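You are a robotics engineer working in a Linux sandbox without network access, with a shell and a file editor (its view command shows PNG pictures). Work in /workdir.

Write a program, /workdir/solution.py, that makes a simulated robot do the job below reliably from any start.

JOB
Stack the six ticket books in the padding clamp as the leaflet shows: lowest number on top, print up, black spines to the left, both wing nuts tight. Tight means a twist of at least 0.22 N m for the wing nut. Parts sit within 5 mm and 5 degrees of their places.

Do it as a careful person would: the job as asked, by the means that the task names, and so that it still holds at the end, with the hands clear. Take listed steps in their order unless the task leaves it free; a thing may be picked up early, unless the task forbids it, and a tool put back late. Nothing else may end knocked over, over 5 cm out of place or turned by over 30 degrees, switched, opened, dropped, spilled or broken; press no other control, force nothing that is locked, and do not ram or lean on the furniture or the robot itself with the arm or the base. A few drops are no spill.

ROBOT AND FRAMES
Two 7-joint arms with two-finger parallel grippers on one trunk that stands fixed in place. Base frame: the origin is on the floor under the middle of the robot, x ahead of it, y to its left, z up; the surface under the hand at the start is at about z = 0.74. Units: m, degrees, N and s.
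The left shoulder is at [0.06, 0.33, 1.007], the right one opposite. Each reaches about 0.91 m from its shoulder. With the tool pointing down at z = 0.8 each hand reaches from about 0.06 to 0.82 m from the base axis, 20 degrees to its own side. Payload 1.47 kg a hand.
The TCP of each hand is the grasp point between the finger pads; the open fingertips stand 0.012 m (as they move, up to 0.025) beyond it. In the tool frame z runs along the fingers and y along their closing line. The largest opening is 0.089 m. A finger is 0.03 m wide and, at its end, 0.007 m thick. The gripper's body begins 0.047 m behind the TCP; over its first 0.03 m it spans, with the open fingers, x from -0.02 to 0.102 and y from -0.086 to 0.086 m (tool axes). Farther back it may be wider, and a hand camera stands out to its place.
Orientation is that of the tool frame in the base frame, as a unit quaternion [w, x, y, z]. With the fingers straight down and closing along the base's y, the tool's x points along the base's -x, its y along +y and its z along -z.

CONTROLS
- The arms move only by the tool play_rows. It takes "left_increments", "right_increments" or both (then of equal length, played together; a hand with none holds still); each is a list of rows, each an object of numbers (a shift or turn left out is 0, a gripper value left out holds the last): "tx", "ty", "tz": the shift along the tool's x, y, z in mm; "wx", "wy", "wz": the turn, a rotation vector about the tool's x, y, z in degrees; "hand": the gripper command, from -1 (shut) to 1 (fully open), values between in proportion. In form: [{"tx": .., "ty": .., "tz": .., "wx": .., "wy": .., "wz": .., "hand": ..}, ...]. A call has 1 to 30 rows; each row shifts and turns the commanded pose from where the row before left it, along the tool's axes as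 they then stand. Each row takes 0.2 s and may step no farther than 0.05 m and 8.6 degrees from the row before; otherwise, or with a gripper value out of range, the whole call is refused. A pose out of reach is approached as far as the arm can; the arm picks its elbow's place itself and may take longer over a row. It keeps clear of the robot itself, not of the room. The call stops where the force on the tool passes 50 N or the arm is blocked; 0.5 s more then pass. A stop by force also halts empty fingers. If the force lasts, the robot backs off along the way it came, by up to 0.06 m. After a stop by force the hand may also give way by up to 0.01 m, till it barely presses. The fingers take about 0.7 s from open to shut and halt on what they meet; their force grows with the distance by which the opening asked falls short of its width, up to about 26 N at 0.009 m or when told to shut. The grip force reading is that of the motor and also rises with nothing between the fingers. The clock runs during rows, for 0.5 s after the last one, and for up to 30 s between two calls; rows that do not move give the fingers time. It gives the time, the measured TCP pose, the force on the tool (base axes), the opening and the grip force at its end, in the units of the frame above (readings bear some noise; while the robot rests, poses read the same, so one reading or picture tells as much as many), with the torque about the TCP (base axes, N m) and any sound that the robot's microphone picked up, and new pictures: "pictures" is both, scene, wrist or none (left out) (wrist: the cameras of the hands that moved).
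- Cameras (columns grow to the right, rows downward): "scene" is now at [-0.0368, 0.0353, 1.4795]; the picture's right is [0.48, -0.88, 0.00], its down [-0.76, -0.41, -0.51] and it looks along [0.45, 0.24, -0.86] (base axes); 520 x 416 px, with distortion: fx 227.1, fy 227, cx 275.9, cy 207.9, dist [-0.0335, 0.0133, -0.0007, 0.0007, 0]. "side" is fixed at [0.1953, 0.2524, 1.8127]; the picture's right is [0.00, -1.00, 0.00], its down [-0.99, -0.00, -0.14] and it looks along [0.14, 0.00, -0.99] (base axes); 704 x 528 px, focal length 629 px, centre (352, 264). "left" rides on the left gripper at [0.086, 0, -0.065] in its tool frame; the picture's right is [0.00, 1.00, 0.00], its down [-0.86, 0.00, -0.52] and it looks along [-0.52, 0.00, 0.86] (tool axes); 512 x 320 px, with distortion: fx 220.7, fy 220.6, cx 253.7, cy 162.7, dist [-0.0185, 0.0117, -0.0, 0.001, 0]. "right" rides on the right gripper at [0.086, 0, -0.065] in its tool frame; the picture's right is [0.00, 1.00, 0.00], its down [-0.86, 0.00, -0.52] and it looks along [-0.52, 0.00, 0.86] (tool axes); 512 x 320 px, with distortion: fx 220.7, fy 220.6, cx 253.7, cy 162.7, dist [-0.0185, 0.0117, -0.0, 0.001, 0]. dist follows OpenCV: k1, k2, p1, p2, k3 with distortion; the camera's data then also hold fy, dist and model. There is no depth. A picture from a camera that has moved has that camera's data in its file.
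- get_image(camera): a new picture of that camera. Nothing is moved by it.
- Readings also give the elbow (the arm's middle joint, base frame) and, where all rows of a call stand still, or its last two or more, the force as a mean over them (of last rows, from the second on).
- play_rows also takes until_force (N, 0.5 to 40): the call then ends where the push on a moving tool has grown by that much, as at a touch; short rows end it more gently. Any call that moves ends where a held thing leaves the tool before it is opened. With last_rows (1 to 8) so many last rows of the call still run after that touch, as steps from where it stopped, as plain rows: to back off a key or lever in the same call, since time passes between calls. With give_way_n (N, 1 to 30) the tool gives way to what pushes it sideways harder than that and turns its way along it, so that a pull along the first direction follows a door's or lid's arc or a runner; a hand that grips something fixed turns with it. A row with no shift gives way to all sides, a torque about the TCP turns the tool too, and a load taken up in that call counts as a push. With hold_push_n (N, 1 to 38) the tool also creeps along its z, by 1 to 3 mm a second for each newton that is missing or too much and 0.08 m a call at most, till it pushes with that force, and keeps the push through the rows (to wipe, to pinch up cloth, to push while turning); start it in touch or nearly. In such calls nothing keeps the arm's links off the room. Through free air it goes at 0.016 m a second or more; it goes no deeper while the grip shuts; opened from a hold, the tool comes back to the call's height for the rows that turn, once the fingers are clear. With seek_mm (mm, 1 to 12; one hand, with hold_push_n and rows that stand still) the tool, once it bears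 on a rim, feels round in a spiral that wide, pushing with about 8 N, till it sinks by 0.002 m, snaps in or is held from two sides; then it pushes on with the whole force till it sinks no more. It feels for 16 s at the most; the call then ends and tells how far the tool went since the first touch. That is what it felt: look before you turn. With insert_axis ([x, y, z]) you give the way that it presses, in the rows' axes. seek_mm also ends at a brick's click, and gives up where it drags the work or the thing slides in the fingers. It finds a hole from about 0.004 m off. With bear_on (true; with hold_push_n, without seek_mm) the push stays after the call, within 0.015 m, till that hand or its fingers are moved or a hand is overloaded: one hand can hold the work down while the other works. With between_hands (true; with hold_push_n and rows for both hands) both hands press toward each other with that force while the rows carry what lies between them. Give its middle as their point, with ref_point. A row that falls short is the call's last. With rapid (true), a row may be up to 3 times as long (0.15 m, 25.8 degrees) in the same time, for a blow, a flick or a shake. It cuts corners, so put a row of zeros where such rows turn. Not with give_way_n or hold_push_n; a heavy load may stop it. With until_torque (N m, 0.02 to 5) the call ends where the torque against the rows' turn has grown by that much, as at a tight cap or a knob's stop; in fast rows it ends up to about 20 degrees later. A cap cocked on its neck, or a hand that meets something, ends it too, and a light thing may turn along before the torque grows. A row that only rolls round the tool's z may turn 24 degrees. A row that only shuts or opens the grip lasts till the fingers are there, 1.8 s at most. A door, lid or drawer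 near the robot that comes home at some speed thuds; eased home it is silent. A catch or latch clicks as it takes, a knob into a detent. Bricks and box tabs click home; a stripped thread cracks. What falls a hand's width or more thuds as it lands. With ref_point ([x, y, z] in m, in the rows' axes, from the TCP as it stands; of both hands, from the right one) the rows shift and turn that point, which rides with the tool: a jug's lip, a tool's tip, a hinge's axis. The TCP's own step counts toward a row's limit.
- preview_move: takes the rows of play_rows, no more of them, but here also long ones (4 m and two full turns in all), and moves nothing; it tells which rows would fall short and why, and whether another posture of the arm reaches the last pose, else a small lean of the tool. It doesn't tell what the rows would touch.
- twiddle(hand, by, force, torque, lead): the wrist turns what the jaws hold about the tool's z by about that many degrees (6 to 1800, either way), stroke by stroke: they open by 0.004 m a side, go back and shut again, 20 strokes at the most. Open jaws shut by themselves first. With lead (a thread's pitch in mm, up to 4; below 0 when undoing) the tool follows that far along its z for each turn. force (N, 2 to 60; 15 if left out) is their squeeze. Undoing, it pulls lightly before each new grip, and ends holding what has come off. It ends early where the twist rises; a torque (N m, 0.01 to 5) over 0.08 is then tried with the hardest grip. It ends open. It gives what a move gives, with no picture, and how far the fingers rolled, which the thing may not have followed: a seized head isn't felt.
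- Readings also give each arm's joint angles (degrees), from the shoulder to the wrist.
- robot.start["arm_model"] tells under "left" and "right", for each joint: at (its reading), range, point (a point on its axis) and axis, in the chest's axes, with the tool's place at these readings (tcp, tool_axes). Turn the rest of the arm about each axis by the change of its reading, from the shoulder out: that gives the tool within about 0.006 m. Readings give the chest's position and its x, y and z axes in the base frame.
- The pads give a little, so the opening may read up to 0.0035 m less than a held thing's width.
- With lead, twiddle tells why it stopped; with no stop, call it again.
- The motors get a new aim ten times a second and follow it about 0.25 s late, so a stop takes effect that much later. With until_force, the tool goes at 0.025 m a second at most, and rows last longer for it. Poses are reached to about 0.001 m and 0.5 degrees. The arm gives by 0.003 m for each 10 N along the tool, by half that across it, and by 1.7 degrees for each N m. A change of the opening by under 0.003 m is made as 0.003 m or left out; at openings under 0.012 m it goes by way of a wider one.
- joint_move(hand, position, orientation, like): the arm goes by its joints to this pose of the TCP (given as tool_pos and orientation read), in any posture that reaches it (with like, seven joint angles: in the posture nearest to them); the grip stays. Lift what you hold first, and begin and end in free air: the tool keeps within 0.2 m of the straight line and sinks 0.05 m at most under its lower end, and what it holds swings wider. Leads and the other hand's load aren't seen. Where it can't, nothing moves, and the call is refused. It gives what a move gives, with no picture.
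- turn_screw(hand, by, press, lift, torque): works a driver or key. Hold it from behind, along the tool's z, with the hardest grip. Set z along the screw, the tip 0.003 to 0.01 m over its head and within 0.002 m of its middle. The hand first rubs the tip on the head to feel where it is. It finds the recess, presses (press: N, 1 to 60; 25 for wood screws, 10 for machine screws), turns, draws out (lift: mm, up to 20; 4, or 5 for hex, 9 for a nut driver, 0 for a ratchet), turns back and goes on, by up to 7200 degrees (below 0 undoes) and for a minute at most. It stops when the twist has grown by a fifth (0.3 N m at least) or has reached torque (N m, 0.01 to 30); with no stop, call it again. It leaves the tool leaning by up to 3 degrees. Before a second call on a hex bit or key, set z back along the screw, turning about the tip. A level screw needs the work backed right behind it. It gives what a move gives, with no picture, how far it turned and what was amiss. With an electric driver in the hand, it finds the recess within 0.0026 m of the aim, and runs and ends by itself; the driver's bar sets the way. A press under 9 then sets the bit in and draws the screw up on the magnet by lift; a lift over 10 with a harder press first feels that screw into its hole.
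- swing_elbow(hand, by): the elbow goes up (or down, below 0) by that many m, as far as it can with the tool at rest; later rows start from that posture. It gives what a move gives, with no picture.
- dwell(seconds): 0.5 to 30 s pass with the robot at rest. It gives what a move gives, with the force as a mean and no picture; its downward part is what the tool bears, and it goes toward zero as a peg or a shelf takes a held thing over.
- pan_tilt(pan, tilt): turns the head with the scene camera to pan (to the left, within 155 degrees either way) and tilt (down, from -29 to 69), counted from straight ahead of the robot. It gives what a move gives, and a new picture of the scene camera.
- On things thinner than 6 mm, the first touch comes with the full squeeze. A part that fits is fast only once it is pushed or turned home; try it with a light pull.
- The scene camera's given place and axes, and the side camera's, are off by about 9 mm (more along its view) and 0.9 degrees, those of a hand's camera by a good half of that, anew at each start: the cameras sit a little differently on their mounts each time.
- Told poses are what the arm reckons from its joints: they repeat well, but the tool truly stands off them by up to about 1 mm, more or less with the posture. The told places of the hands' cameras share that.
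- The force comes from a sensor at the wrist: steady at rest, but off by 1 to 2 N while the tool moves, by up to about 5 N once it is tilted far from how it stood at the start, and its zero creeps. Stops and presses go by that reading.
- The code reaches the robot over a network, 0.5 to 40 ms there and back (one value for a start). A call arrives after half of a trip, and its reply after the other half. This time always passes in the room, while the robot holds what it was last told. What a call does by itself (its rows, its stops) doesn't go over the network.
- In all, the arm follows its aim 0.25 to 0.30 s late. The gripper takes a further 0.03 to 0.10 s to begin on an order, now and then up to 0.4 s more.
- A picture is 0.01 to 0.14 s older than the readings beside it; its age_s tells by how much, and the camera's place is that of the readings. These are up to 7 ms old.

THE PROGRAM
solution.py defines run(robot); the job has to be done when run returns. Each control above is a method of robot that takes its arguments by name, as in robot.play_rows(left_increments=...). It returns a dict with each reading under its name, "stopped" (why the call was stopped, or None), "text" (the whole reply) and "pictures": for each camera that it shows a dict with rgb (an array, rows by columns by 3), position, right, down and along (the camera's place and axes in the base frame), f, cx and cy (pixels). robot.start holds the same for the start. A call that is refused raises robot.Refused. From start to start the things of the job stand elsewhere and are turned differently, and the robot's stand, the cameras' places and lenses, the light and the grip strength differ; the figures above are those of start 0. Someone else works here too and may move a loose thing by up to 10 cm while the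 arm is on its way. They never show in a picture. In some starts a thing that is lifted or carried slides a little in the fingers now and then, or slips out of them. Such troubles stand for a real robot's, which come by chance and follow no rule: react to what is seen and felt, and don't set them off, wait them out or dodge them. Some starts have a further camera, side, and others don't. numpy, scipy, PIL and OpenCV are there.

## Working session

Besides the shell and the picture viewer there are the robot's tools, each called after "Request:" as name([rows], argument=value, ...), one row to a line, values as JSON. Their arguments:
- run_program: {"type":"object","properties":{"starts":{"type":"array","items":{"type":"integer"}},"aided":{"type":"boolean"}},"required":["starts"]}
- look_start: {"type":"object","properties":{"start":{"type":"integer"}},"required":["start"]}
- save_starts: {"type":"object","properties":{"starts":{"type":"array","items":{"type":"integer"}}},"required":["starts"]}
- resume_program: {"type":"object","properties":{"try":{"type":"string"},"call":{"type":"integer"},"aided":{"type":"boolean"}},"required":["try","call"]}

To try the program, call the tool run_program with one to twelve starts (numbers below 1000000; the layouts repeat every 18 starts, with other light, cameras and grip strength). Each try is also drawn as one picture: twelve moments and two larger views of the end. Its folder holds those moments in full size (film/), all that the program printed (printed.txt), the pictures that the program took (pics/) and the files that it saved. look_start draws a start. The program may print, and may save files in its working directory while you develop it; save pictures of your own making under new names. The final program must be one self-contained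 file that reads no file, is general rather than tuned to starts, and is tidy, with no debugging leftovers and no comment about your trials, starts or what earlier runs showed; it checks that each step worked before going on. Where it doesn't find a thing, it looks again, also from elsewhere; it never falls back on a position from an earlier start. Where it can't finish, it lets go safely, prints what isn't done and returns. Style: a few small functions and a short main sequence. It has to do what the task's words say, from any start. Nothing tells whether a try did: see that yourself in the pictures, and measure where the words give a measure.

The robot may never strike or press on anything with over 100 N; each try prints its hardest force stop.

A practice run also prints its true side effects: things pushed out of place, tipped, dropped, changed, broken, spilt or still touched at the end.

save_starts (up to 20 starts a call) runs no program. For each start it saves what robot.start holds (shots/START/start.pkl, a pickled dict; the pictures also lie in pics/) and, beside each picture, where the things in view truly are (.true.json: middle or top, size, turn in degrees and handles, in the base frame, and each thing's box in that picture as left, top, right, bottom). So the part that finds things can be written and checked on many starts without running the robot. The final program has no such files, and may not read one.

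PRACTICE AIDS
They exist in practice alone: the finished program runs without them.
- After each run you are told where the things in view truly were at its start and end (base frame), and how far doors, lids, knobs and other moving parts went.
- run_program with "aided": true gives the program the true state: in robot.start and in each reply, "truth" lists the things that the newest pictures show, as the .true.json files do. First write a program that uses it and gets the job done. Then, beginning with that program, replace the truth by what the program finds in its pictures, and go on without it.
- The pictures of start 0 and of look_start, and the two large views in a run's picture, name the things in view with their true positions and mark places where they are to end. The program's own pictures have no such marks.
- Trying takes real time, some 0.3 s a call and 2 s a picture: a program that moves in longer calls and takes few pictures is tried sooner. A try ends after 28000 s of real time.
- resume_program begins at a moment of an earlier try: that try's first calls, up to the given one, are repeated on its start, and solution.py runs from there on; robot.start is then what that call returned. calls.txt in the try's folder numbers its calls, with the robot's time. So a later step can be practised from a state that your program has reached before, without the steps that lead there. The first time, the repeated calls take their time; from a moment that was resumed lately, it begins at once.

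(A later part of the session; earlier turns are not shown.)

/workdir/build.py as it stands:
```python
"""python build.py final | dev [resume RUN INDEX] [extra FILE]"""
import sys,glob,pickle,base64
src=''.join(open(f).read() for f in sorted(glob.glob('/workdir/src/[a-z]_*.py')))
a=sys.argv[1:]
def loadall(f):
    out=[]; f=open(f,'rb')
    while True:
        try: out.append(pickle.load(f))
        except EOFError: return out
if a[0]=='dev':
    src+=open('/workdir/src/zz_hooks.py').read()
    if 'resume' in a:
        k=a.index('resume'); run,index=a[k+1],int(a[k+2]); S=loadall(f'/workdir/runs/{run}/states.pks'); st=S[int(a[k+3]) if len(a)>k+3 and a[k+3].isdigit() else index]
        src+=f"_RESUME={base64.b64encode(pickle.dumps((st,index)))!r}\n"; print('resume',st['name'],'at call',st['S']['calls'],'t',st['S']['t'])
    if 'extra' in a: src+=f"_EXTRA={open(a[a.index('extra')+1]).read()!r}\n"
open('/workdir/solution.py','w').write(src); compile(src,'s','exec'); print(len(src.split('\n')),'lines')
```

Request:
resume_program(try="063_start125", call=589)

```text
start 125: the program ran to its end; ended at 1852 s after 460 calls; force stops 0; side effects: none; picture: runs/068_start125/film.png
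truly, at the start (base frame, m): corner guide middle [0.573, -0.102, 0.819], turned -90.0 degrees; corner guide middle [0.573, -0.172, 0.819], turned -90.0 degrees; orange ticket book middle [0.303, 0.262, 0.759], turned -95.0 degrees; blue ticket book middle [0.423, -0.132, 0.76], turned 82.0 degrees; green ticket book middle [0.501, 0.33, 0.76], turned -90.0 degrees; pink ticket book middle [0.393, 0.312, 0.76], turned -101.0 degrees; yellow ticket book middle [0.344, -0.15, 0.76], turned -90.0 degrees; white ticket book middle [0.58, 0.33, 0.76], turned -90.0 degrees; pressing board middle [0.501, -0.15, 0.758], turned -90.0 degrees; pressing board middle [0.52, 0.09, 0.758], turned -90.0 degrees; top bar middle [0.581, 0.09, 0.758], turned -90.0 degrees; steel collar middle [0.497, 0.475, 0.756], turned -173.0 degrees; steel collar middle [0.451, -0.294, 0.756], turned -87.0 degrees; wing nut middle [0.368, 0.502, 0.749], turned -11.0 degrees; wing nut middle [0.385, -0.321, 0.748], turned 6.0 degrees; padding clamp base middle [0.417, 0.09, 0.839], turned -90.0 degrees
truly, at the end (base frame, m): corner guide middle [0.44, 0.154, 0.823], turned 0.0 degrees; corner guide middle [0.441, 0.023, 0.824], turned -90.0 degrees; orange ticket book middle [0.416, 0.089, 0.794], turned -88.0 degrees; blue ticket book middle [0.418, 0.088, 0.81], turned -89.0 degrees; green ticket book middle [0.417, 0.088, 0.826], turned -90.0 degrees; pink ticket book middle [0.418, 0.087, 0.842], turned -90.0 degrees; yellow ticket book middle [0.418, 0.088, 0.858], turned -90.0 degrees; white ticket book middle [0.418, 0.087, 0.874], turned -90.0 degrees; pressing board middle [0.417, 0.088, 0.78], turned -88.0 degrees; pressing board middle [0.418, 0.086, 0.888], turned -90.0 degrees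; top bar middle [0.42, 0.088, 0.9], turned 90.0 degrees; steel collar middle [0.42, 0.197, 0.91], turned -160.0 degrees; steel collar middle [0.42, -0.019, 0.91], turned -135.0 degrees; wing nut middle [0.42, 0.196, 0.93], turned -120.0 degrees; wing nut middle [0.42, -0.02, 0.93], turned 116.0 degrees
    spring 1.3
    spring -0.4
      release at [-0.3  0.6  2.5] [-0.7  0.1 -2.9]
    spring 1.2
    spring 1.3
  bar to (3, 0, -1) [ 1.2 -1.2  0.7] [-9.3 -0.1  3.7]
    spring 1.1
    spring 1.4
  bar to (3, 3, -1) [1.1 1.9 0.9] [-9.9 -1.6  3.3]
    spring 0.0
      release at [0.3 0.  2.2] [ 0.1 -0.9 -2.8]
    spring 1.3
    spring 1.4
  bar to (-3, -3, -1) [-1.5 -1.   0.8] [1.5 8.8 3.9]
    spring 0.1
      release at [-0.6  0.   2.8] [-2.3 -0.1 -2.7]
    spring 1.4
    spring 0.9
  bar to (3, -3, -1) [ 1.1 -0.6  1. ] [-10.8  11.    7.9]
    spring 0.1
      release at [-0.3  0.2  2.8] [-1.6  2.4 -3. ]
    spring 1.0
    spring 1.3
  bar to (0, 3, -1) [-0.4  1.5  0.9] [-2.3 -3.1  2.7]
    spring 0.1
      release at [-0.6 -0.2  2.5] [-0.4 -0.2 -3. ]
    spring 1.1
    spring 1.4
  bar to (0, -3, -1) [ 0.3 -0.4  0.4] [-3.1 11.5  4.8]
    spring 0.1
      release at [-1.2  0.   2.3] [-1.3  0.7 -2.6]
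    spring 1.1
    spring 1.4
  bar to (3, 0, -1) [ 1.2 -0.3  0.8] [-9.4  1.8  4.1]
    spring 0.1
      release at [-0.3 -0.1  1.9] [ 0.5  0.2 -2.7]
    spring 1.3
    spring 1.7
  bar to (2, -2, -1) [ 0.3 -0.3  0.5] [-8.9 10.2  6.1]
    spring 0.1
      release at [ 0.4 -0.1  2.8] [ 0.3  0.8 -3.1]
    spring 0.1
      release at [-0.2  0.4  2.3] [-1.4 -0.5 -3.3]
    spring 0.8
    spring 1.3
  bar to (2, 3, -1) [0.1 1.7 0.2] [-7.2 -2.8  1.1]
    spring 0.1
      release at [-0.2  0.   2.6] [ 0.1 -0.7 -2.6]
    spring 1.2
    spring 1.1
  bar to (0, -3, -1) [ 0.1 -0.5  1.2] [-6.7 11.5  4.7]
    spring 0.1
      release at [-0.3  0.   2.1] [ 0.1  0.1 -2.4]
    spring 1.4
    spring -0.4
      release at [-0.8 -0.1  2.3] [ 0.1  2.9 -2.6]
    spring 1.2
    spring 1.4
  bar to (0, 3, -1) [0.7 1.3 0.8] [-1.7 -2.9  1.3]
    spring 0.1
      release at [ 0.  -0.3  2.2] [-0.2  0.1 -2.6]
    spring 1.1
    spring 1.4
```

```bash
cd /workdir && tr -s ' ' < $(ls -d runs/*_start125 | tail -1)/printed.txt | tr '\n' '|' | sed 's/| bar to/\nbar to/g'
```

```text
 spring 1.3| spring -0.4| release at [-0.3 0.6 2.5] [-0.7 0.1 -2.9]| spring 1.2| spring 1.3
bar to (3, 0, -1) [ 1.2 -1.2 0.7] [-9.3 -0.1 3.7]| spring 1.1| spring 1.4
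bar to (3, 3, -1) [1.1 1.9 0.9] [-9.9 -1.6 3.3]| spring 0.0| release at [0.3 0. 2.2] [ 0.1 -0.9 -2.8]| spring 1.3| spring 1.4
bar to (-3, -3, -1) [-1.5 -1. 0.8] [1.5 8.8 3.9]| spring 0.1| release at [-0.6 0. 2.8] [-2.3 -0.1 -2.7]| spring 1.4| spring 0.9
bar to (3, -3, -1) [ 1.1 -0.6 1. ] [-10.8 11. 7.9]| spring 0.1| release at [-0.3 0.2 2.8] [-1.6 2.4 -3. ]| spring 1.0| spring 1.3
bar to (0, 3, -1) [-0.4 1.5 0.9] [-2.3 -3.1 2.7]| spring 0.1| release at [-0.6 -0.2 2.5] [-0.4 -0.2 -3. ]| spring 1.1| spring 1.4
bar to (0, -3, -1) [ 0.3 -0.4 0.4] [-3.1 11.5 4.8]| spring 0.1| release at [-1.2 0. 2.3] [-1.3 0.7 -2.6]| spring 1.1| spring 1.4
bar to (3, 0, -1) [ 1.2 -0.3 0.8] [-9.4 1.8 4.1]| spring 0.1| release at [-0.3 -0.1 1.9] [ 0.5 0.2 -2.7]| spring 1.3| spring 1.7
bar to (2, -2, -1) [ 0.3 -0.3 0.5] [-8.9 10.2 6.1]| spring 0.1| release at [ 0.4 -0.1 2.8] [ 0.3 0.8 -3.1]| spring 0.1| release at [-0.2 0.4 2.3] [-1.4 -0.5 -3.3]| spring 0.8| spring 1.3
bar to (2, 3, -1) [0.1 1.7 0.2] [-7.2 -2.8 1.1]| spring 0.1| release at [-0.2 0. 2.6] [ 0.1 -0.7 -2.6]| spring 1.2| spring 1.1
bar to (0, -3, -1) [ 0.1 -0.5 1.2] [-6.7 11.5 4.7]| spring 0.1| release at [-0.3 0. 2.1] [ 0.1 0.1 -2.4]| spring 1.4| spring -0.4| release at [-0.8 -0.1 2.3] [ 0.1 2.9 -2.6]| spring 1.2| spring 1.4
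bar to (0, 3, -1) [0.7 1.3 0.8] [-1.7 -2.9 1.3]| spring 0.1| release at [ 0. -0.3 2.2] [-0.2 0.1 -2.6]| spring 1.1| spring 1.4|
```

```bash
cd /workdir && python build.py final && cp solution.py tmp/final_v9.py && wc -l solution.py && python -m py_compile solution.py && tail -80 solution.py && diff tmp/final_v8.py solution.py | head -200
```

```text
1320 lines
1319 solution.py
        arm.travel(shifted(top, 0.02 * UP), 0)
        if arm.feel(shifted(top, -0.006 * UP), 2) < 0.002:
            raise Trouble("the bar is not on the stack")
        for force in (20, 3):
            arm.play([{}] * 10, hold_push_n=force, bear_on=True)
            heights.append(arm.pose[2, 3])
        arm.move(shifted(top, 0.02 * UP))
        return heights[1] - heights[0] > 0.0005

    def centre_bar(self, arm):
        """Lifts the bar a little, feels for the rods on both sides and lets it settle midway."""
        tool, stops = self.clamp @ pose((STACK_TOP + 0.003 + fingertip(BAR.size[0])) * UP, down(90)), []
        arm.travel(shifted(tool, 0.02 * UP), 0.044)
        arm.feel(tool)
        zero = arm.get("wrist_force")
        arm.grip(0)
        for side in (0.0035, -0.0035):
            arm.move(shifted(tool, 0.003 * UP), shifted(tool, [side, side, 0.003]))
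            stops.append(arm.pose[:3, 3] + np.subtract(arm.get("wrist_force"), zero) * FLEX)
        for _ in range(3):
            arm.move(pose(np.mean(stops, axis=0), tool[:3, :3]))
        arm.grip(0.044)

    def bed_bar(self, arm):
        """Sees to it that both ends of the bar bear on the stack."""
        for _ in range(8):
            self.visit_clamp(arm, 90)
            if all(self.bears(arm, y) for y in (0.06, -0.06)):
                return
            self.centre_bar(arm)

    def run_down(self, arm, seats, rises):
        """Runs the nuts down by turns, to keep the bar level. True once the one, the other and the one again hold the twist."""
        tight = []
        for side in (0, 1) * 16:
            sunk, holds = self.wind(arm, seats[side], int(np.clip(rises[side] / (PITCH / 2), 1, 6)))
            rises[side] -= sunk
            tight.append(holds)
            if tight[-3:] == [True] * 3:
                return True
        return False

    def tighten(self, seats):
        """Tightens the nuts. Where one stops before it squeezes the books, the bar is caught: undoes both and starts afresh."""
        arm = min(self.arms, key=lambda arm: max(arm.effort(self.clamp @ seat @ pose(R=down(0))) for seat in seats))
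        rises = np.full(2, PERCH - SEAT)  # each nut's height above its seat, reckoned from its turns
        for attempt in range(3):
            for side in (0, 1) if attempt else ():
                rises[side] -= self.wind(arm, seats[side], int(np.clip(rises[side] / (PITCH / 2) - 5, -8, -1)))[0]
            self.bed_bar(arm)
            if self.run_down(arm, seats, rises) and rises.max() < -0.0004:
                return
            print("Trouble with the wing nuts: they don't squeeze the books.")
        raise Trouble("the wing nuts don't get tight")


def steps():
    """The leaflet's steps: each kind of part with its places in the clamp's frame."""
    yield GUIDE, [pose([*SOCKET * [1, side], PLATE - PEG], turn(UP, yaw)) for side, yaw in ((1, 0), (-1, -90))]
    level = PLATE
    for kind, number in [(BOARD, None), *((BOOK, number) for number in sorted(NUMBERS, reverse=True)), (BOARD, None), (BAR, None)]:
        yield kind, [pose(level * UP)], number
        level += kind.size[2]
    yield COLLAR, [pose([0, y, level]) for y in (ROD_Y, -ROD_Y)]
    yield NUT, [pose([0, y, PERCH]) for y in (ROD_Y, -ROD_Y)]


def run(robot):
    bench, left = Bench(robot), list(steps())
    try:
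        bench.survey()
        while left:
            bench.install(*left[0])
            left.pop(0)
        bench.tighten([pose([0, y, SEAT]) for y in (ROD_Y, -ROD_Y)])
        print("The books are stacked in the clamp and both wing nuts are tight.")
    except Exception as trouble:
        print(f"Stopped: {trouble}. Not done: {', '.join([step[0].name for step in left] + ['tightening the nuts'])}.")
        bench.let_go()
    bench.active.park()
823a824
> FLEX = 0.0001  # how far the fingers bend for each newton
1236,1239c1237,1239
<     def bed_bar(self, arm):
<         """Rubs the bar to and fro with the fingertips, so that it rests on the board and not on the rods' shoulders."""
<         self.visit_clamp(arm, 90)
<         top = self.clamp @ pose((STACK_TOP + BAR.size[2] + fingertip(0)) * UP, down(90))
---
>     def bears(self, arm, y):
>         """Presses on the bar at y. True if it springs back, as it does on the books and doesn't on a rod's shoulder."""
>         top, heights = self.clamp @ pose([0, y, STACK_TOP + BAR.size[2] + fingertip(0)], down(90)), []
1241,1243c1241,1269
<         if abs(arm.feel(shifted(top, -0.006 * UP)) - 0.006) < 0.004:
<             arm.play([{"tx": way} for way in (0, 1, -1, -1, 1) for _ in range(4)], hold_push_n=8)
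<         arm.move(arm.aloft(top))
---
>         if arm.feel(shifted(top, -0.006 * UP), 2) < 0.002:
>             raise Trouble("the bar is not on the stack")
>         for force in (20, 3):
>             arm.play([{}] * 10, hold_push_n=force, bear_on=True)
>             heights.append(arm.pose[2, 3])
>         arm.move(shifted(top, 0.02 * UP))
>         return heights[1] - heights[0] > 0.0005
> 
>     def centre_bar(self, arm):
>         """Lifts the bar a little, feels for the rods on both sides and lets it settle midway."""
>         tool, stops = self.clamp @ pose((STACK_TOP + 0.003 + fingertip(BAR.size[0])) * UP, down(90)), []
>         arm.travel(shifted(tool, 0.02 * UP), 0.044)
>         arm.feel(tool)
>         zero = arm.get("wrist_force")
>         arm.grip(0)
>         for side in (0.0035, -0.0035):
>             arm.move(shifted(tool, 0.003 * UP), shifted(tool, [side, side, 0.003]))
>             stops.append(arm.pose[:3, 3] + np.subtract(arm.get("wrist_force"), zero) * FLEX)
>         for _ in range(3):
>             arm.move(pose(np.mean(stops, axis=0), tool[:3, :3]))
>         arm.grip(0.044)
> 
>     def bed_bar(self, arm):
>         """Sees to it that both ends of the bar bear on the stack."""
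>         for _ in range(8):
>             self.visit_clamp(arm, 90)
>             if all(self.bears(arm, y) for y in (0.06, -0.06)):
>                 return
>             self.centre_bar(arm)
1262c1288
<                 rises[side] -= self.wind(arm, seats[side], int(np.clip(rises[side] / (PITCH / 2) - 4, -7, -1)))[0]
---
>                 rises[side] -= self.wind(arm, seats[side], int(np.clip(rises[side] / (PITCH / 2) - 5, -8, -1)))[0]
```

Request:
run_program(starts=[129,130,131,132,133,134,135,136,137,138,139,143], aided=false)

```text
start 129: the program ran to its end; ended at 1632 s after 859 calls; force stops 0; side effects: none; picture: runs/069_start129/film.png
truly, at the start (base frame, m): corner guide middle [0.573, -0.002, 0.819], turned -90.0 degrees; corner guide middle [0.573, -0.072, 0.819], turned -90.0 degrees; orange ticket book middle [0.344, 0.43, 0.76], turned -90.0 degrees; blue ticket book middle [0.422, -0.05, 0.76], turned -90.0 degrees; green ticket book middle [0.501, 0.43, 0.76], turned -90.0 degrees; pink ticket book middle [0.422, 0.43, 0.76], turned -90.0 degrees; yellow ticket book middle [0.344, -0.05, 0.76], turned -90.0 degrees; white ticket book middle [0.58, 0.43, 0.76], turned -90.0 degrees; pressing board middle [0.501, -0.05, 0.758], turned -90.0 degrees; pressing board middle [0.52, 0.19, 0.758], turned -90.0 degrees; top bar middle [0.581, 0.19, 0.758], turned -90.0 degrees; steel collar middle [0.306, 0.585, 0.752], turned -139.0 degrees; steel collar middle [0.507, -0.206, 0.751], turned 38.0 degrees; wing nut middle [0.462, 0.6, 0.749], turned 178.0 degrees; wing nut middle [0.464, -0.156, 0.763], turned -85.0 degrees; padding leaflet middle [0.77, 0.3, 0.873], turned -98.0 degrees
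truly, at the end (base frame, m): corner guide middle [0.438, 0.125, 0.823], turned -89.0 degrees; corner guide middle [0.437, 0.255, 0.823], turned 0.0 degrees; orange ticket book middle [0.414, 0.189, 0.793], turned -90.0 degrees; blue ticket book middle [0.414, 0.189, 0.809], turned -90.0 degrees; green ticket book middle [0.416, 0.189, 0.825], turned -90.0 degrees; pink ticket book middle [0.415, 0.189, 0.84], turned -90.0 degrees; yellow ticket book middle [0.415, 0.189, 0.856], turned -90.0 degrees; white ticket book middle [0.415, 0.189, 0.872], turned -90.0 degrees; pressing board middle [0.415, 0.19, 0.78], turned -90.0 degrees; pressing board middle [0.415, 0.189, 0.886], turned 90.0 degrees; top bar middle [0.416, 0.19, 0.898], turned 90.0 degrees; steel collar middle [0.417, 0.082, 0.908], turned 62.0 degrees; steel collar middle [0.417, 0.298, 0.908], turned -119.0 degrees; wing nut middle [0.417, 0.082, 0.923], turned -118.0 degrees; wing nut middle [0.416, 0.298, 0.923], turned 27.0 degrees
The books are stacked in the clamp and both wing nuts are tight.

start 130: the program ran to its end; ended at 1715 s after 874 calls; force stops 0; side effects: none; picture: runs/069_start130/film.png
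truly, at the start (base frame, m): corner guide middle [0.623, -0.102, 0.819], turned -90.0 degrees; corner guide middle [0.623, -0.172, 0.819], turned -90.0 degrees; orange ticket book middle [0.394, 0.33, 0.76], turned -90.0 degrees; blue ticket book middle [0.472, -0.15, 0.76], turned -90.0 degrees; green ticket book middle [0.551, 0.33, 0.76], turned -90.0 degrees; pink ticket book middle [0.472, 0.33, 0.76], turned -90.0 degrees; yellow ticket book middle [0.394, -0.15, 0.76], turned -90.0 degrees; white ticket book middle [0.671, 0.419, 0.759], turned 2.0 degrees; pressing board middle [0.551, -0.15, 0.758], turned -90.0 degrees; pressing board middle [0.57, 0.09, 0.758], turned -90.0 degrees; top bar middle [0.631, 0.09, 0.758], turned -90.0 degrees; steel collar middle [0.536, 0.486, 0.751], turned 69.0 degrees; steel collar middle [0.588, -0.306, 0.751], turned -107.0 degrees; wing nut middle [0.466, 0.498, 0.749], turned 160.0 degrees; wing nut middle [0.452, -0.268, 0.763], turned 0.0 degrees; padding clamp base middle [0.467, 0.09, 0.839], turned -90.0 degrees
truly, at the end (base frame, m): corner guide middle [0.487, 0.155, 0.823], turned -1.0 degrees; corner guide middle [0.488, 0.025, 0.823], turned -90.0 degrees; orange ticket book middle [0.464, 0.091, 0.793], turned -91.0 degrees; blue ticket book middle [0.464, 0.091, 0.809], turned -89.0 degrees; green ticket book middle [0.466, 0.091, 0.825], turned -90.0 degrees; pink ticket book middle [0.466, 0.089, 0.84], turned -90.0 degrees; yellow ticket book middle [0.465, 0.09, 0.856], turned -90.0 degrees; white ticket book middle [0.466, 0.091, 0.872], turned -90.0 degrees; pressing board middle [0.465, 0.09, 0.78], turned -88.0 degrees; pressing board middle [0.465, 0.09, 0.886], turned 90.0 degrees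; top bar middle [0.467, 0.089, 0.898], turned 90.0 degrees; steel collar middle [0.466, 0.198, 0.908], turned 166.0 degrees; steel collar middle [0.467, -0.018, 0.908], turned 53.0 degrees; wing nut middle [0.467, 0.198, 0.923], turned -121.0 degrees; wing nut middle [0.467, -0.018, 0.923], turned 60.0 degrees; letter tray middle [0.08, 0.842, 0.892], turned 0.0 degrees
Trouble with the collar: something is in the fingers' way.
Trouble with the wing nut: the fingers missed it.
The books are stacked in the clamp and both wing nuts are tight.

start 131: the program ran to its end; ended at 1392 s after 733 calls; force stops 0; side effects: none; picture: runs/069_start131/film.png
truly, at the start (base frame, m): corner guide middle [0.573, 0.047, 0.819], turned -90.0 degrees; corner guide middle [0.573, -0.023, 0.819], turned -90.0 degrees; orange ticket book middle [0.344, 0.48, 0.76], turned -90.0 degrees; blue ticket book middle [0.422, 0.0, 0.76], turned -90.0 degrees; green ticket book middle [0.501, 0.48, 0.76], turned -90.0 degrees; pink ticket book middle [0.422, 0.48, 0.76], turned -90.0 degrees; yellow ticket book middle [0.344, 0.0, 0.76], turned -90.0 degrees; white ticket book middle [0.58, 0.48, 0.76], turned -90.0 degrees; pressing board middle [0.501, 0.0, 0.758], turned -90.0 degrees; pressing board middle [0.52, 0.24, 0.758], turned -90.0 degrees; top bar middle [0.581, 0.24, 0.758], turned -90.0 degrees; steel collar middle [0.457, 0.586, 0.756], turned -25.0 degrees; steel collar middle [0.562, -0.145, 0.756], turned 159.0 degrees; wing nut middle [0.402, 0.598, 0.763], turned 0.0 degrees; wing nut middle [0.419, -0.093, 0.763], turned -178.0 degrees; padding clamp base middle [0.417, 0.24, 0.839], turned -90.0 degrees
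truly, at the end (base frame, m): corner guide middle [0.438, 0.175, 0.823], turned -90.0 degrees; corner guide middle [0.438, 0.305, 0.823], turned 0.0 degrees; orange ticket book middle [0.414, 0.24, 0.793], turned -89.0 degrees; blue ticket book middle [0.416, 0.24, 0.809], turned -91.0 degrees; green ticket book middle [0.416, 0.239, 0.825], turned -90.0 degrees; pink ticket book middle [0.416, 0.24, 0.84], turned -90.0 degrees; yellow ticket book middle [0.415, 0.24, 0.856], turned -90.0 degrees; white ticket book middle [0.416, 0.239, 0.872], turned -90.0 degrees; pressing board middle [0.416, 0.24, 0.78], turned -91.0 degrees; pressing board middle [0.415, 0.24, 0.886], turned -90.0 degrees; top bar middle [0.416, 0.239, 0.898], turned 90.0 degrees; steel collar middle [0.417, 0.347, 0.908], turned -35.0 degrees; steel collar middle [0.416, 0.132, 0.908], turned 179.0 degrees; wing nut middle [0.417, 0.132, 0.923], turned -1.0 degrees; wing nut middle [0.417, 0.348, 0.923], turned 57.0 degrees; padding clamp base middle [0.417, 0.24, 0.839], turned -90.0 degrees
The books are stacked in the clamp and both wing nuts are tight.

start 132: the program ran to its end; ended at 1408 s after 725 calls; force stops 0; side effects: none; picture: runs/069_start132/film.png
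truly, at the start (base frame, m): corner guide middle [0.523, -0.002, 0.819], turned -90.0 degrees; corner guide middle [0.523, -0.072, 0.819], turned -90.0 degrees; orange ticket book middle [0.291, 0.406, 0.76], turned -94.0 degrees; blue ticket book middle [0.372, -0.05, 0.76], turned -90.0 degrees; green ticket book middle [0.451, 0.43, 0.76], turned -90.0 degrees; pink ticket book middle [0.372, 0.43, 0.76], turned -90.0 degrees; yellow ticket book middle [0.294, -0.05, 0.76], turned -90.0 degrees; white ticket book middle [0.571, 0.51, 0.759], turned 177.0 degrees; pressing board middle [0.451, -0.05, 0.758], turned -90.0 degrees; pressing board middle [0.47, 0.19, 0.758], turned -90.0 degrees; top bar middle [0.531, 0.19, 0.758], turned -90.0 degrees; steel collar middle [0.52, 0.387, 0.756], turned 120.0 degrees; steel collar middle [0.546, -0.142, 0.756], turned -18.0 degrees; wing nut middle [0.322, 0.568, 0.763], turned -34.0 degrees; wing nut middle [0.352, -0.168, 0.763], turned 0.0 degrees; padding clamp base middle [0.367, 0.19, 0.839], turned -90.0 degrees
truly, at the end (base frame, m): corner guide middle [0.388, 0.125, 0.824], turned -89.0 degrees; corner guide middle [0.387, 0.255, 0.823], turned 0.0 degrees; orange ticket book middle [0.364, 0.19, 0.793], turned -91.0 degrees; blue ticket book middle [0.364, 0.19, 0.809], turned -91.0 degrees; green ticket book middle [0.365, 0.19, 0.825], turned -90.0 degrees; pink ticket book middle [0.365, 0.191, 0.84], turned -90.0 degrees; yellow ticket book middle [0.364, 0.19, 0.856], turned -90.0 degrees; white ticket book middle [0.364, 0.188, 0.872], turned -89.0 degrees; pressing board middle [0.365, 0.19, 0.78], turned -91.0 degrees; pressing board middle [0.365, 0.19, 0.886], turned -90.0 degrees;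 top bar middle [0.366, 0.19, 0.898], turned -90.0 degrees; steel collar middle [0.367, 0.081, 0.908], turned 59.0 degrees; steel collar middle [0.366, 0.297, 0.908], turned 42.0 degrees; wing nut middle [0.367, 0.082, 0.923], turned -60.0 degrees; wing nut middle [0.366, 0.298, 0.923], turned -32.0 degrees; padding clamp base middle [0.367, 0.19, 0.839], turned -90.0 degrees
The books are stacked in the clamp and both wing nuts are tight.

start 133: the program ran to its end; ended at 1670 s after 900 calls; force stops 0; side effects: none; picture: runs/069_start133/film.png
truly, at the start (base frame, m): corner guide middle [0.522, 0.048, 0.819], turned -90.0 degrees; corner guide middle [0.523, -0.022, 0.819], turned -90.0 degrees; orange ticket book middle [0.282, 0.541, 0.76], turned -83.0 degrees; blue ticket book middle [0.372, 0.0, 0.76], turned -90.0 degrees; green ticket book middle [0.451, 0.48, 0.76], turned -90.0 degrees; pink ticket book middle [0.372, 0.48, 0.76], turned -90.0 degrees; yellow ticket book middle [0.294, 0.0, 0.76], turned -90.0 degrees; white ticket book middle [0.53, 0.48, 0.76], turned -90.0 degrees; pressing board middle [0.451, 0.0, 0.758], turned -90.0 degrees; pressing board middle [0.47, 0.24, 0.758], turned -90.0 degrees; top bar middle [0.531, 0.24, 0.758], turned -90.0 degrees; steel collar middle [0.472, 0.617, 0.756], turned 23.0 degrees; steel collar middle [0.258, 0.114, 0.756], turned -13.0 degrees; wing nut middle [0.364, 0.64, 0.756], turned 116.0 degrees; wing nut middle [0.352, -0.118, 0.763], turned 0.0 degrees; padding clamp base middle [0.367, 0.24, 0.839], turned -90.0 degrees
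truly, at the end (base frame, m): corner guide middle [0.388, 0.174, 0.823], turned -89.0 degrees; corner guide middle [0.388, 0.304, 0.823], turned 0.0 degrees; orange ticket book middle [0.366, 0.239, 0.793], turned -89.0 degrees; blue ticket book middle [0.364, 0.239, 0.809], turned -90.0 degrees; green ticket book middle [0.365, 0.239, 0.825], turned -90.0 degrees; pink ticket book middle [0.365, 0.24, 0.84], turned -90.0 degrees; yellow ticket book middle [0.365, 0.238, 0.856], turned -90.0 degrees; white ticket book middle [0.365, 0.24, 0.872], turned -90.0 degrees; pressing board middle [0.366, 0.239, 0.78], turned 91.0 degrees; pressing board middle [0.366, 0.24, 0.886], turned 90.0 degrees; top bar middle [0.366, 0.239, 0.898], turned -90.0 degrees; steel collar middle [0.366, 0.347, 0.908], turned 60.0 degrees; steel collar middle [0.366, 0.131, 0.908], turned 103.0 degrees; wing nut middle [0.367, 0.348, 0.923], turned 92.0 degrees; wing nut middle [0.367, 0.132, 0.923], turned 55.0 degrees; padding clamp base middle [0.367, 0.24, 0.839], turned -90.0 degrees
Trouble with the corner guide: it doesn't sit in its place.
The books are stacked in the clamp and both wing nuts are tight.

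start 134: the program ran to its end; ended at 1378 s after 730 calls; force stops 0; side effects: none; picture: runs/069_start134/film.png
truly, at the start (base frame, m): corner guide middle [0.522, 0.048, 0.819], turned -90.0 degrees; corner guide middle [0.523, -0.022, 0.819], turned -90.0 degrees; orange ticket book middle [0.294, 0.48, 0.76], turned -90.0 degrees; blue ticket book middle [0.372, 0.0, 0.76], turned -90.0 degrees; green ticket book middle [0.451, 0.48, 0.76], turned -90.0 degrees; pink ticket book middle [0.372, 0.48, 0.76], turned -90.0 degrees; yellow ticket book middle [0.294, 0.0, 0.76], turned -90.0 degrees; white ticket book middle [0.53, 0.48, 0.76], turned -90.0 degrees; pressing board middle [0.451, 0.0, 0.758], turned -90.0 degrees; pressing board middle [0.47, 0.24, 0.758], turned -90.0 degrees; top bar middle [0.531, 0.24, 0.758], turned -90.0 degrees; steel collar middle [0.267, 0.601, 0.756], turned -173.0 degrees; steel collar middle [0.522, -0.134, 0.756], turned -93.0 degrees; wing nut middle [0.352, 0.598, 0.763], turned 0.0 degrees; wing nut middle [0.463, -0.129, 0.763], turned 167.0 degrees; padding clamp base middle [0.367, 0.24, 0.839], turned -90.0 degrees
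truly, at the end (base frame, m): corner guide middle [0.388, 0.175, 0.823], turned -90.0 degrees; corner guide middle [0.388, 0.305, 0.823], turned -1.0 degrees; orange ticket book middle [0.366, 0.24, 0.793], turned -89.0 degrees; blue ticket book middle [0.364, 0.24, 0.809], turned -92.0 degrees; green ticket book middle [0.366, 0.239, 0.825], turned -90.0 degrees; pink ticket book middle [0.365, 0.239, 0.84], turned -90.0 degrees; yellow ticket book middle [0.365, 0.24, 0.856], turned -90.0 degrees; white ticket book middle [0.365, 0.239, 0.872], turned -90.0 degrees; pressing board middle [0.366, 0.24, 0.78], turned 91.0 degrees; pressing board middle [0.366, 0.24, 0.886], turned 90.0 degrees; top bar middle [0.366, 0.239, 0.898], turned -90.0 degrees; steel collar middle [0.367, 0.347, 0.908], turned 164.0 degrees; steel collar middle [0.367, 0.131, 0.908], turned -67.0 degrees; wing nut middle [0.367, 0.132, 0.923], turned -59.0 degrees; wing nut middle [0.367, 0.348, 0.923], turned 93.0 degrees; padding clamp base middle [0.367, 0.24, 0.839], turned -90.0 degrees
The books are stacked in the clamp and both wing nuts are tight.

start 135: the program ran to its end; ended at 1698 s after 924 calls; force stops 0; side effects: none; picture: runs/069_start135/film.png
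truly, at the start (base frame, m): corner guide middle [0.573, -0.003, 0.819], turned -90.0 degrees; corner guide middle [0.573, -0.073, 0.819], turned -90.0 degrees; orange ticket book middle [0.344, 0.43, 0.76], turned -90.0 degrees; blue ticket book middle [0.422, -0.05, 0.76], turned -90.0 degrees; green ticket book middle [0.501, 0.43, 0.76], turned -90.0 degrees; pink ticket book middle [0.422, 0.43, 0.76], turned -90.0 degrees; yellow ticket book middle [0.344, -0.05, 0.76], turned -90.0 degrees; white ticket book middle [0.58, 0.43, 0.76], turned -90.0 degrees; pressing board middle [0.501, -0.05, 0.758], turned -90.0 degrees; pressing board middle [0.52, 0.19, 0.758], turned -90.0 degrees; top bar middle [0.581, 0.19, 0.758], turned -90.0 degrees; steel collar middle [0.347, 0.586, 0.752], turned -19.0 degrees; steel collar middle [0.58, -0.166, 0.756], turned 81.0 degrees; wing nut middle [0.433, 0.566, 0.763], turned 146.0 degrees; wing nut middle [0.406, -0.198, 0.763], turned 161.0 degrees; padding clamp base middle [0.417, 0.19, 0.839], turned -90.0 degrees
truly, at the end (base frame, m): corner guide middle [0.438, 0.124, 0.824], turned -90.0 degrees; corner guide middle [0.438, 0.255, 0.823], turned 0.0 degrees; orange ticket book middle [0.415, 0.189, 0.793], turned -91.0 degrees; blue ticket book middle [0.416, 0.188, 0.809], turned -90.0 degrees; green ticket book middle [0.416, 0.188, 0.825], turned -90.0 degrees; pink ticket book middle [0.416, 0.188, 0.84], turned -90.0 degrees; yellow ticket book middle [0.416, 0.188, 0.856], turned -90.0 degrees; white ticket book middle [0.416, 0.188, 0.872], turned -90.0 degrees; pressing board middle [0.416, 0.19, 0.78], turned 91.0 degrees; pressing board middle [0.416, 0.188, 0.886], turned 90.0 degrees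; top bar middle [0.416, 0.189, 0.898], turned 90.0 degrees; steel collar middle [0.417, 0.082, 0.908], turned 51.0 degrees; steel collar middle [0.416, 0.297, 0.908], turned 169.0 degrees; wing nut middle [0.417, 0.298, 0.923], turned 91.0 degrees; wing nut middle [0.417, 0.082, 0.923], turned -118.0 degrees
Trouble with the pressing board: the left arm was stopped: stopped in row 4 (left hand): the held thing left the tool; the commanded pose is now the measured one.
Trouble with the ticket book: the left arm was stopped: stopped in row 6 (left hand): the held thing left the tool; the commanded pose is now the measured one.
The books are stacked in the clamp and both wing nuts are tight.

start 136: the program ran to its end; ended at 1696 s after 879 calls; force stops 0; side effects: none; picture: runs/069_start136/film.png
truly, at the start (base frame, m): corner guide middle [0.623, -0.003, 0.819], turned -90.0 degrees; corner guide middle [0.623, -0.073, 0.819], turned -90.0 degrees; orange ticket book middle [0.394, 0.43, 0.76], turned -90.0 degrees; blue ticket book middle [0.472, -0.05, 0.76], turned -90.0 degrees; green ticket book middle [0.551, 0.43, 0.76], turned -90.0 degrees; pink ticket book middle [0.472, 0.43, 0.76], turned -90.0 degrees; yellow ticket book middle [0.394, -0.05, 0.76], turned -90.0 degrees; white ticket book middle [0.63, 0.43, 0.76], turned -90.0 degrees; pressing board middle [0.585, -0.158, 0.758], turned 155.0 degrees; pressing board middle [0.57, 0.19, 0.758], turned -90.0 degrees; top bar middle [0.631, 0.19, 0.758], turned -90.0 degrees; steel collar middle [0.598, 0.587, 0.751], turned -115.0 degrees; steel collar middle [0.674, -0.069, 0.751], turned 21.0 degrees; wing nut middle [0.473, 0.597, 0.749], turned 163.0 degrees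; wing nut middle [0.464, -0.213, 0.753], turned 119.0 degrees; padding clamp base middle [0.467, 0.19, 0.839], turned -90.0 degrees
truly, at the end (base frame, m): corner guide middle [0.486, 0.122, 0.824], turned -90.0 degrees; corner guide middle [0.488, 0.253, 0.823], turned -1.0 degrees; orange ticket book middle [0.464, 0.187, 0.793], turned -91.0 degrees; blue ticket book middle [0.464, 0.188, 0.809], turned -93.0 degrees; green ticket book middle [0.465, 0.187, 0.825], turned -91.0 degrees; pink ticket book middle [0.465, 0.187, 0.84], turned -91.0 degrees; yellow ticket book middle [0.463, 0.187, 0.856], turned -92.0 degrees; white ticket book middle [0.465, 0.187, 0.872], turned -92.0 degrees; pressing board middle [0.465, 0.189, 0.78], turned -90.0 degrees; pressing board middle [0.465, 0.187, 0.886], turned 88.0 degrees; top bar middle [0.466, 0.187, 0.898], turned 89.0 degrees; steel collar middle [0.467, 0.297, 0.908], turned 102.0 degrees; steel collar middle [0.464, 0.08, 0.908], turned 12.0 degrees; wing nut middle [0.468, 0.296, 0.923], turned 59.0 degrees; wing nut middle [0.464, 0.08, 0.923], turned 112.0 degrees
Trouble with the wing nut: the fingers missed it.
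The books are stacked in the clamp and both wing nuts are tight.

start 137: the program ran to its end; ended at 1634 s after 859 calls; force stops 0; side effects: none; picture: runs/069_start137/film.png
truly, at the start (base frame, m): corner guide middle [0.622, 0.048, 0.819], turned -90.0 degrees; corner guide middle [0.623, -0.022, 0.819], turned -90.0 degrees; orange ticket book middle [0.363, 0.457, 0.76], turned 102.0 degrees; blue ticket book middle [0.472, 0.0, 0.76], turned -90.0 degrees; green ticket book middle [0.551, 0.48, 0.76], turned -90.0 degrees; pink ticket book middle [0.472, 0.48, 0.76], turned -90.0 degrees; yellow ticket book middle [0.394, 0.0, 0.76], turned -90.0 degrees; white ticket book middle [0.637, 0.505, 0.76], turned 103.0 degrees; pressing board middle [0.551, 0.0, 0.758], turned -90.0 degrees; pressing board middle [0.57, 0.24, 0.758], turned -90.0 degrees; top bar middle [0.631, 0.24, 0.758], turned -90.0 degrees; steel collar middle [0.44, 0.642, 0.752], turned -3.0 degrees; steel collar middle [0.377, -0.13, 0.756], turned 166.0 degrees; wing nut middle [0.406, 0.571, 0.763], turned 23.0 degrees; wing nut middle [0.416, -0.168, 0.749], turned 164.0 degrees; padding clamp base middle [0.467, 0.24, 0.839], turned -90.0 degrees
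truly, at the end (base frame, m): corner guide middle [0.487, 0.175, 0.823], turned -90.0 degrees; corner guide middle [0.488, 0.305, 0.823], turned 0.0 degrees; orange ticket book middle [0.465, 0.24, 0.793], turned -88.0 degrees; blue ticket book middle [0.465, 0.24, 0.809], turned -91.0 degrees; green ticket book middle [0.466, 0.24, 0.824], turned -90.0 degrees; pink ticket book middle [0.466, 0.241, 0.84], turned -90.0 degrees; yellow ticket book middle [0.465, 0.241, 0.856], turned -91.0 degrees; white ticket book middle [0.465, 0.241, 0.872], turned -91.0 degrees; pressing board middle [0.466, 0.239, 0.78], turned -91.0 degrees; pressing board middle [0.466, 0.241, 0.886], turned 90.0 degrees; top bar middle [0.466, 0.241, 0.898], turned 90.0 degrees; steel collar middle [0.466, 0.348, 0.908], turned 59.0 degrees; steel collar middle [0.466, 0.132, 0.908], turned 110.0 degrees; wing nut middle [0.467, 0.132, 0.923], turned -118.0 degrees; wing nut middle [0.467, 0.348, 0.922], turned 69.0 degrees; padding clamp base middle [0.467, 0.24, 0.839], turned -90.0 degrees
Trouble with the wing nut: the fingers missed it.
The books are stacked in the clamp and both wing nuts are tight.

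start 138: the program ran to its end; ended at 1589 s after 874 calls; force stops 0; side effects: none; picture: runs/069_start138/film.png
truly, at the start (base frame, m): corner guide middle [0.523, 0.097, 0.819], turned -90.0 degrees; corner guide middle [0.523, 0.027, 0.819], turned -90.0 degrees; orange ticket book middle [0.294, 0.53, 0.76], turned -90.0 degrees; blue ticket book middle [0.372, 0.05, 0.76], turned -90.0 degrees; green ticket book middle [0.451, 0.53, 0.76], turned -90.0 degrees; pink ticket book middle [0.372, 0.53, 0.76], turned -90.0 degrees; yellow ticket book middle [0.294, 0.05, 0.76], turned -90.0 degrees; white ticket book middle [0.53, 0.53, 0.76], turned -90.0 degrees; pressing board middle [0.526, -0.062, 0.758], turned 153.0 degrees; pressing board middle [0.47, 0.29, 0.758], turned -90.0 degrees; top bar middle [0.531, 0.29, 0.758], turned -90.0 degrees; steel collar middle [0.554, 0.648, 0.756], turned 147.0 degrees; steel collar middle [0.27, 0.183, 0.756], turned -58.0 degrees; wing nut middle [0.352, 0.634, 0.763], turned 68.0 degrees; wing nut middle [0.315, -0.082, 0.763], turned -97.0 degrees; padding clamp base middle [0.367, 0.29, 0.839], turned -90.0 degrees
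truly, at the end (base frame, m): corner guide middle [0.386, 0.225, 0.823], turned -90.0 degrees; corner guide middle [0.387, 0.355, 0.823], turned 0.0 degrees; orange ticket book middle [0.363, 0.29, 0.793], turned -88.0 degrees; blue ticket book middle [0.363, 0.29, 0.809], turned -92.0 degrees; green ticket book middle [0.366, 0.289, 0.825], turned -90.0 degrees; pink ticket book middle [0.365, 0.29, 0.84], turned -90.0 degrees; yellow ticket book middle [0.364, 0.29, 0.856], turned -90.0 degrees; white ticket book middle [0.365, 0.29, 0.872], turned -90.0 degrees; pressing board middle [0.365, 0.29, 0.78], turned 91.0 degrees; pressing board middle [0.364, 0.29, 0.886], turned 90.0 degrees; top bar middle [0.365, 0.29, 0.898], turned -90.0 degrees; steel collar middle [0.366, 0.397, 0.908], turned 32.0 degrees; steel collar middle [0.365, 0.182, 0.908], turned -65.0 degrees; wing nut middle [0.367, 0.398, 0.923], turned -87.0 degrees; wing nut middle [0.365, 0.182, 0.923], turned 0.0 degrees; padding clamp base middle [0.366, 0.29, 0.839], turned -90.0 degrees
Trouble with the pressing board: it is not where it was.
The books are stacked in the clamp and both wing nuts are tight.

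start 139: the program ran to its end; ended at 1457 s after 761 calls; force stops 0; side effects: none; picture: runs/069_start139/film.png
truly, at the start (base frame, m): corner guide middle [0.572, 0.098, 0.819], turned -90.0 degrees; corner guide middle [0.572, 0.028, 0.819], turned -90.0 degrees; orange ticket book middle [0.344, 0.53, 0.76], turned -90.0 degrees; blue ticket book middle [0.474, 0.075, 0.76], turned -9.0 degrees; green ticket book middle [0.501, 0.53, 0.76], turned -90.0 degrees; pink ticket book middle [0.422, 0.53, 0.76], turned -90.0 degrees; yellow ticket book middle [0.344, 0.05, 0.76], turned -90.0 degrees; white ticket book middle [0.58, 0.53, 0.76], turned -90.0 degrees; pressing board middle [0.579, -0.088, 0.758], turned 165.0 degrees; pressing board middle [0.52, 0.29, 0.758], turned -90.0 degrees; top bar middle [0.581, 0.29, 0.758], turned -90.0 degrees; steel collar middle [0.615, 0.635, 0.756], turned -136.0 degrees; steel collar middle [0.329, -0.072, 0.756], turned 83.0 degrees; wing nut middle [0.414, 0.658, 0.763], turned -154.0 degrees; wing nut middle [0.423, -0.079, 0.763], turned 77.0 degrees; padding clamp base middle [0.417, 0.29, 0.839], turned -90.0 degrees
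truly, at the end (base frame, m): corner guide middle [0.437, 0.226, 0.823], turned -89.0 degrees; corner guide middle [0.437, 0.355, 0.823], turned 1.0 degrees; orange ticket book middle [0.414, 0.29, 0.793], turned -88.0 degrees; blue ticket book middle [0.415, 0.29, 0.809], turned -91.0 degrees; green ticket book middle [0.416, 0.291, 0.824], turned -90.0 degrees; pink ticket book middle [0.415, 0.291, 0.84], turned -90.0 degrees; yellow ticket book middle [0.415, 0.291, 0.856], turned -89.0 degrees; white ticket book middle [0.415, 0.29, 0.872], turned -89.0 degrees; pressing board middle [0.416, 0.29, 0.78], turned -89.0 degrees; pressing board middle [0.415, 0.291, 0.886], turned 90.0 degrees; top bar middle [0.416, 0.291, 0.898], turned 90.0 degrees; steel collar middle [0.416, 0.399, 0.908], turned -44.0 degrees; steel collar middle [0.416, 0.182, 0.908], turned 178.0 degrees; wing nut middle [0.417, 0.183, 0.923], turned 180.0 degrees; wing nut middle [0.417, 0.399, 0.922], turned 11.0 degrees; padding clamp base middle [0.417, 0.291, 0.839], turned -90.0 degrees
Trouble with the ticket book: the left arm was stopped: stopped in row 5 (left hand): the held thing left the tool; the commanded pose is now the measured one.
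The books are stacked in the clamp and both wing nuts are tight.

start 143: the program ran to its end; ended at 1771 s after 943 calls; force stops 0; side effects: none; picture: runs/069_start143/film.png
truly, at the start (base frame, m): corner guide middle [0.573, -0.102, 0.819], turned -90.0 degrees; corner guide middle [0.573, -0.172, 0.819], turned -90.0 degrees; orange ticket book middle [0.303, 0.262, 0.759], turned -95.0 degrees; blue ticket book middle [0.423, -0.132, 0.76], turned 82.0 degrees; green ticket book middle [0.501, 0.33, 0.76], turned -90.0 degrees; pink ticket book middle [0.393, 0.312, 0.76], turned -101.0 degrees; yellow ticket book middle [0.344, -0.15, 0.76], turned -90.0 degrees; white ticket book middle [0.58, 0.33, 0.76], turned -90.0 degrees; pressing board middle [0.501, -0.15, 0.758], turned -90.0 degrees; pressing board middle [0.52, 0.09, 0.758], turned -90.0 degrees; top bar middle [0.581, 0.09, 0.758], turned -90.0 degrees; steel collar middle [0.497, 0.475, 0.756], turned -173.0 degrees; steel collar middle [0.451, -0.294, 0.756], turned -87.0 degrees; wing nut middle [0.368, 0.502, 0.749], turned -11.0 degrees; wing nut middle [0.385, -0.321, 0.748], turned 6.0 degrees; padding clamp base middle [0.417, 0.09, 0.839], turned -90.0 degrees
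truly, at the end (base frame, m): corner guide middle [0.437, 0.155, 0.823], turned 0.0 degrees; corner guide middle [0.438, 0.025, 0.824], turned -90.0 degrees; orange ticket book middle [0.415, 0.09, 0.793], turned -88.0 degrees; blue ticket book middle [0.415, 0.09, 0.809], turned -90.0 degrees; green ticket book middle [0.415, 0.089, 0.825], turned -90.0 degrees; pink ticket book middle [0.415, 0.09, 0.84], turned -90.0 degrees; yellow ticket book middle [0.416, 0.09, 0.856], turned -90.0 degrees; white ticket book middle [0.416, 0.089, 0.872], turned -90.0 degrees; pressing board middle [0.415, 0.091, 0.78], turned -89.0 degrees; pressing board middle [0.416, 0.089, 0.886], turned 90.0 degrees; top bar middle [0.417, 0.089, 0.898], turned 90.0 degrees; steel collar middle [0.416, 0.199, 0.908], turned 151.0 degrees; steel collar middle [0.417, -0.018, 0.908], turned -146.0 degrees; wing nut middle [0.417, -0.018, 0.922], turned 48.0 degrees; wing nut middle [0.417, 0.198, 0.923], turned 60.0 degrees
Trouble with the corner guide: it doesn't sit in its place.
The books are stacked in the clamp and both wing nuts are tight.
```

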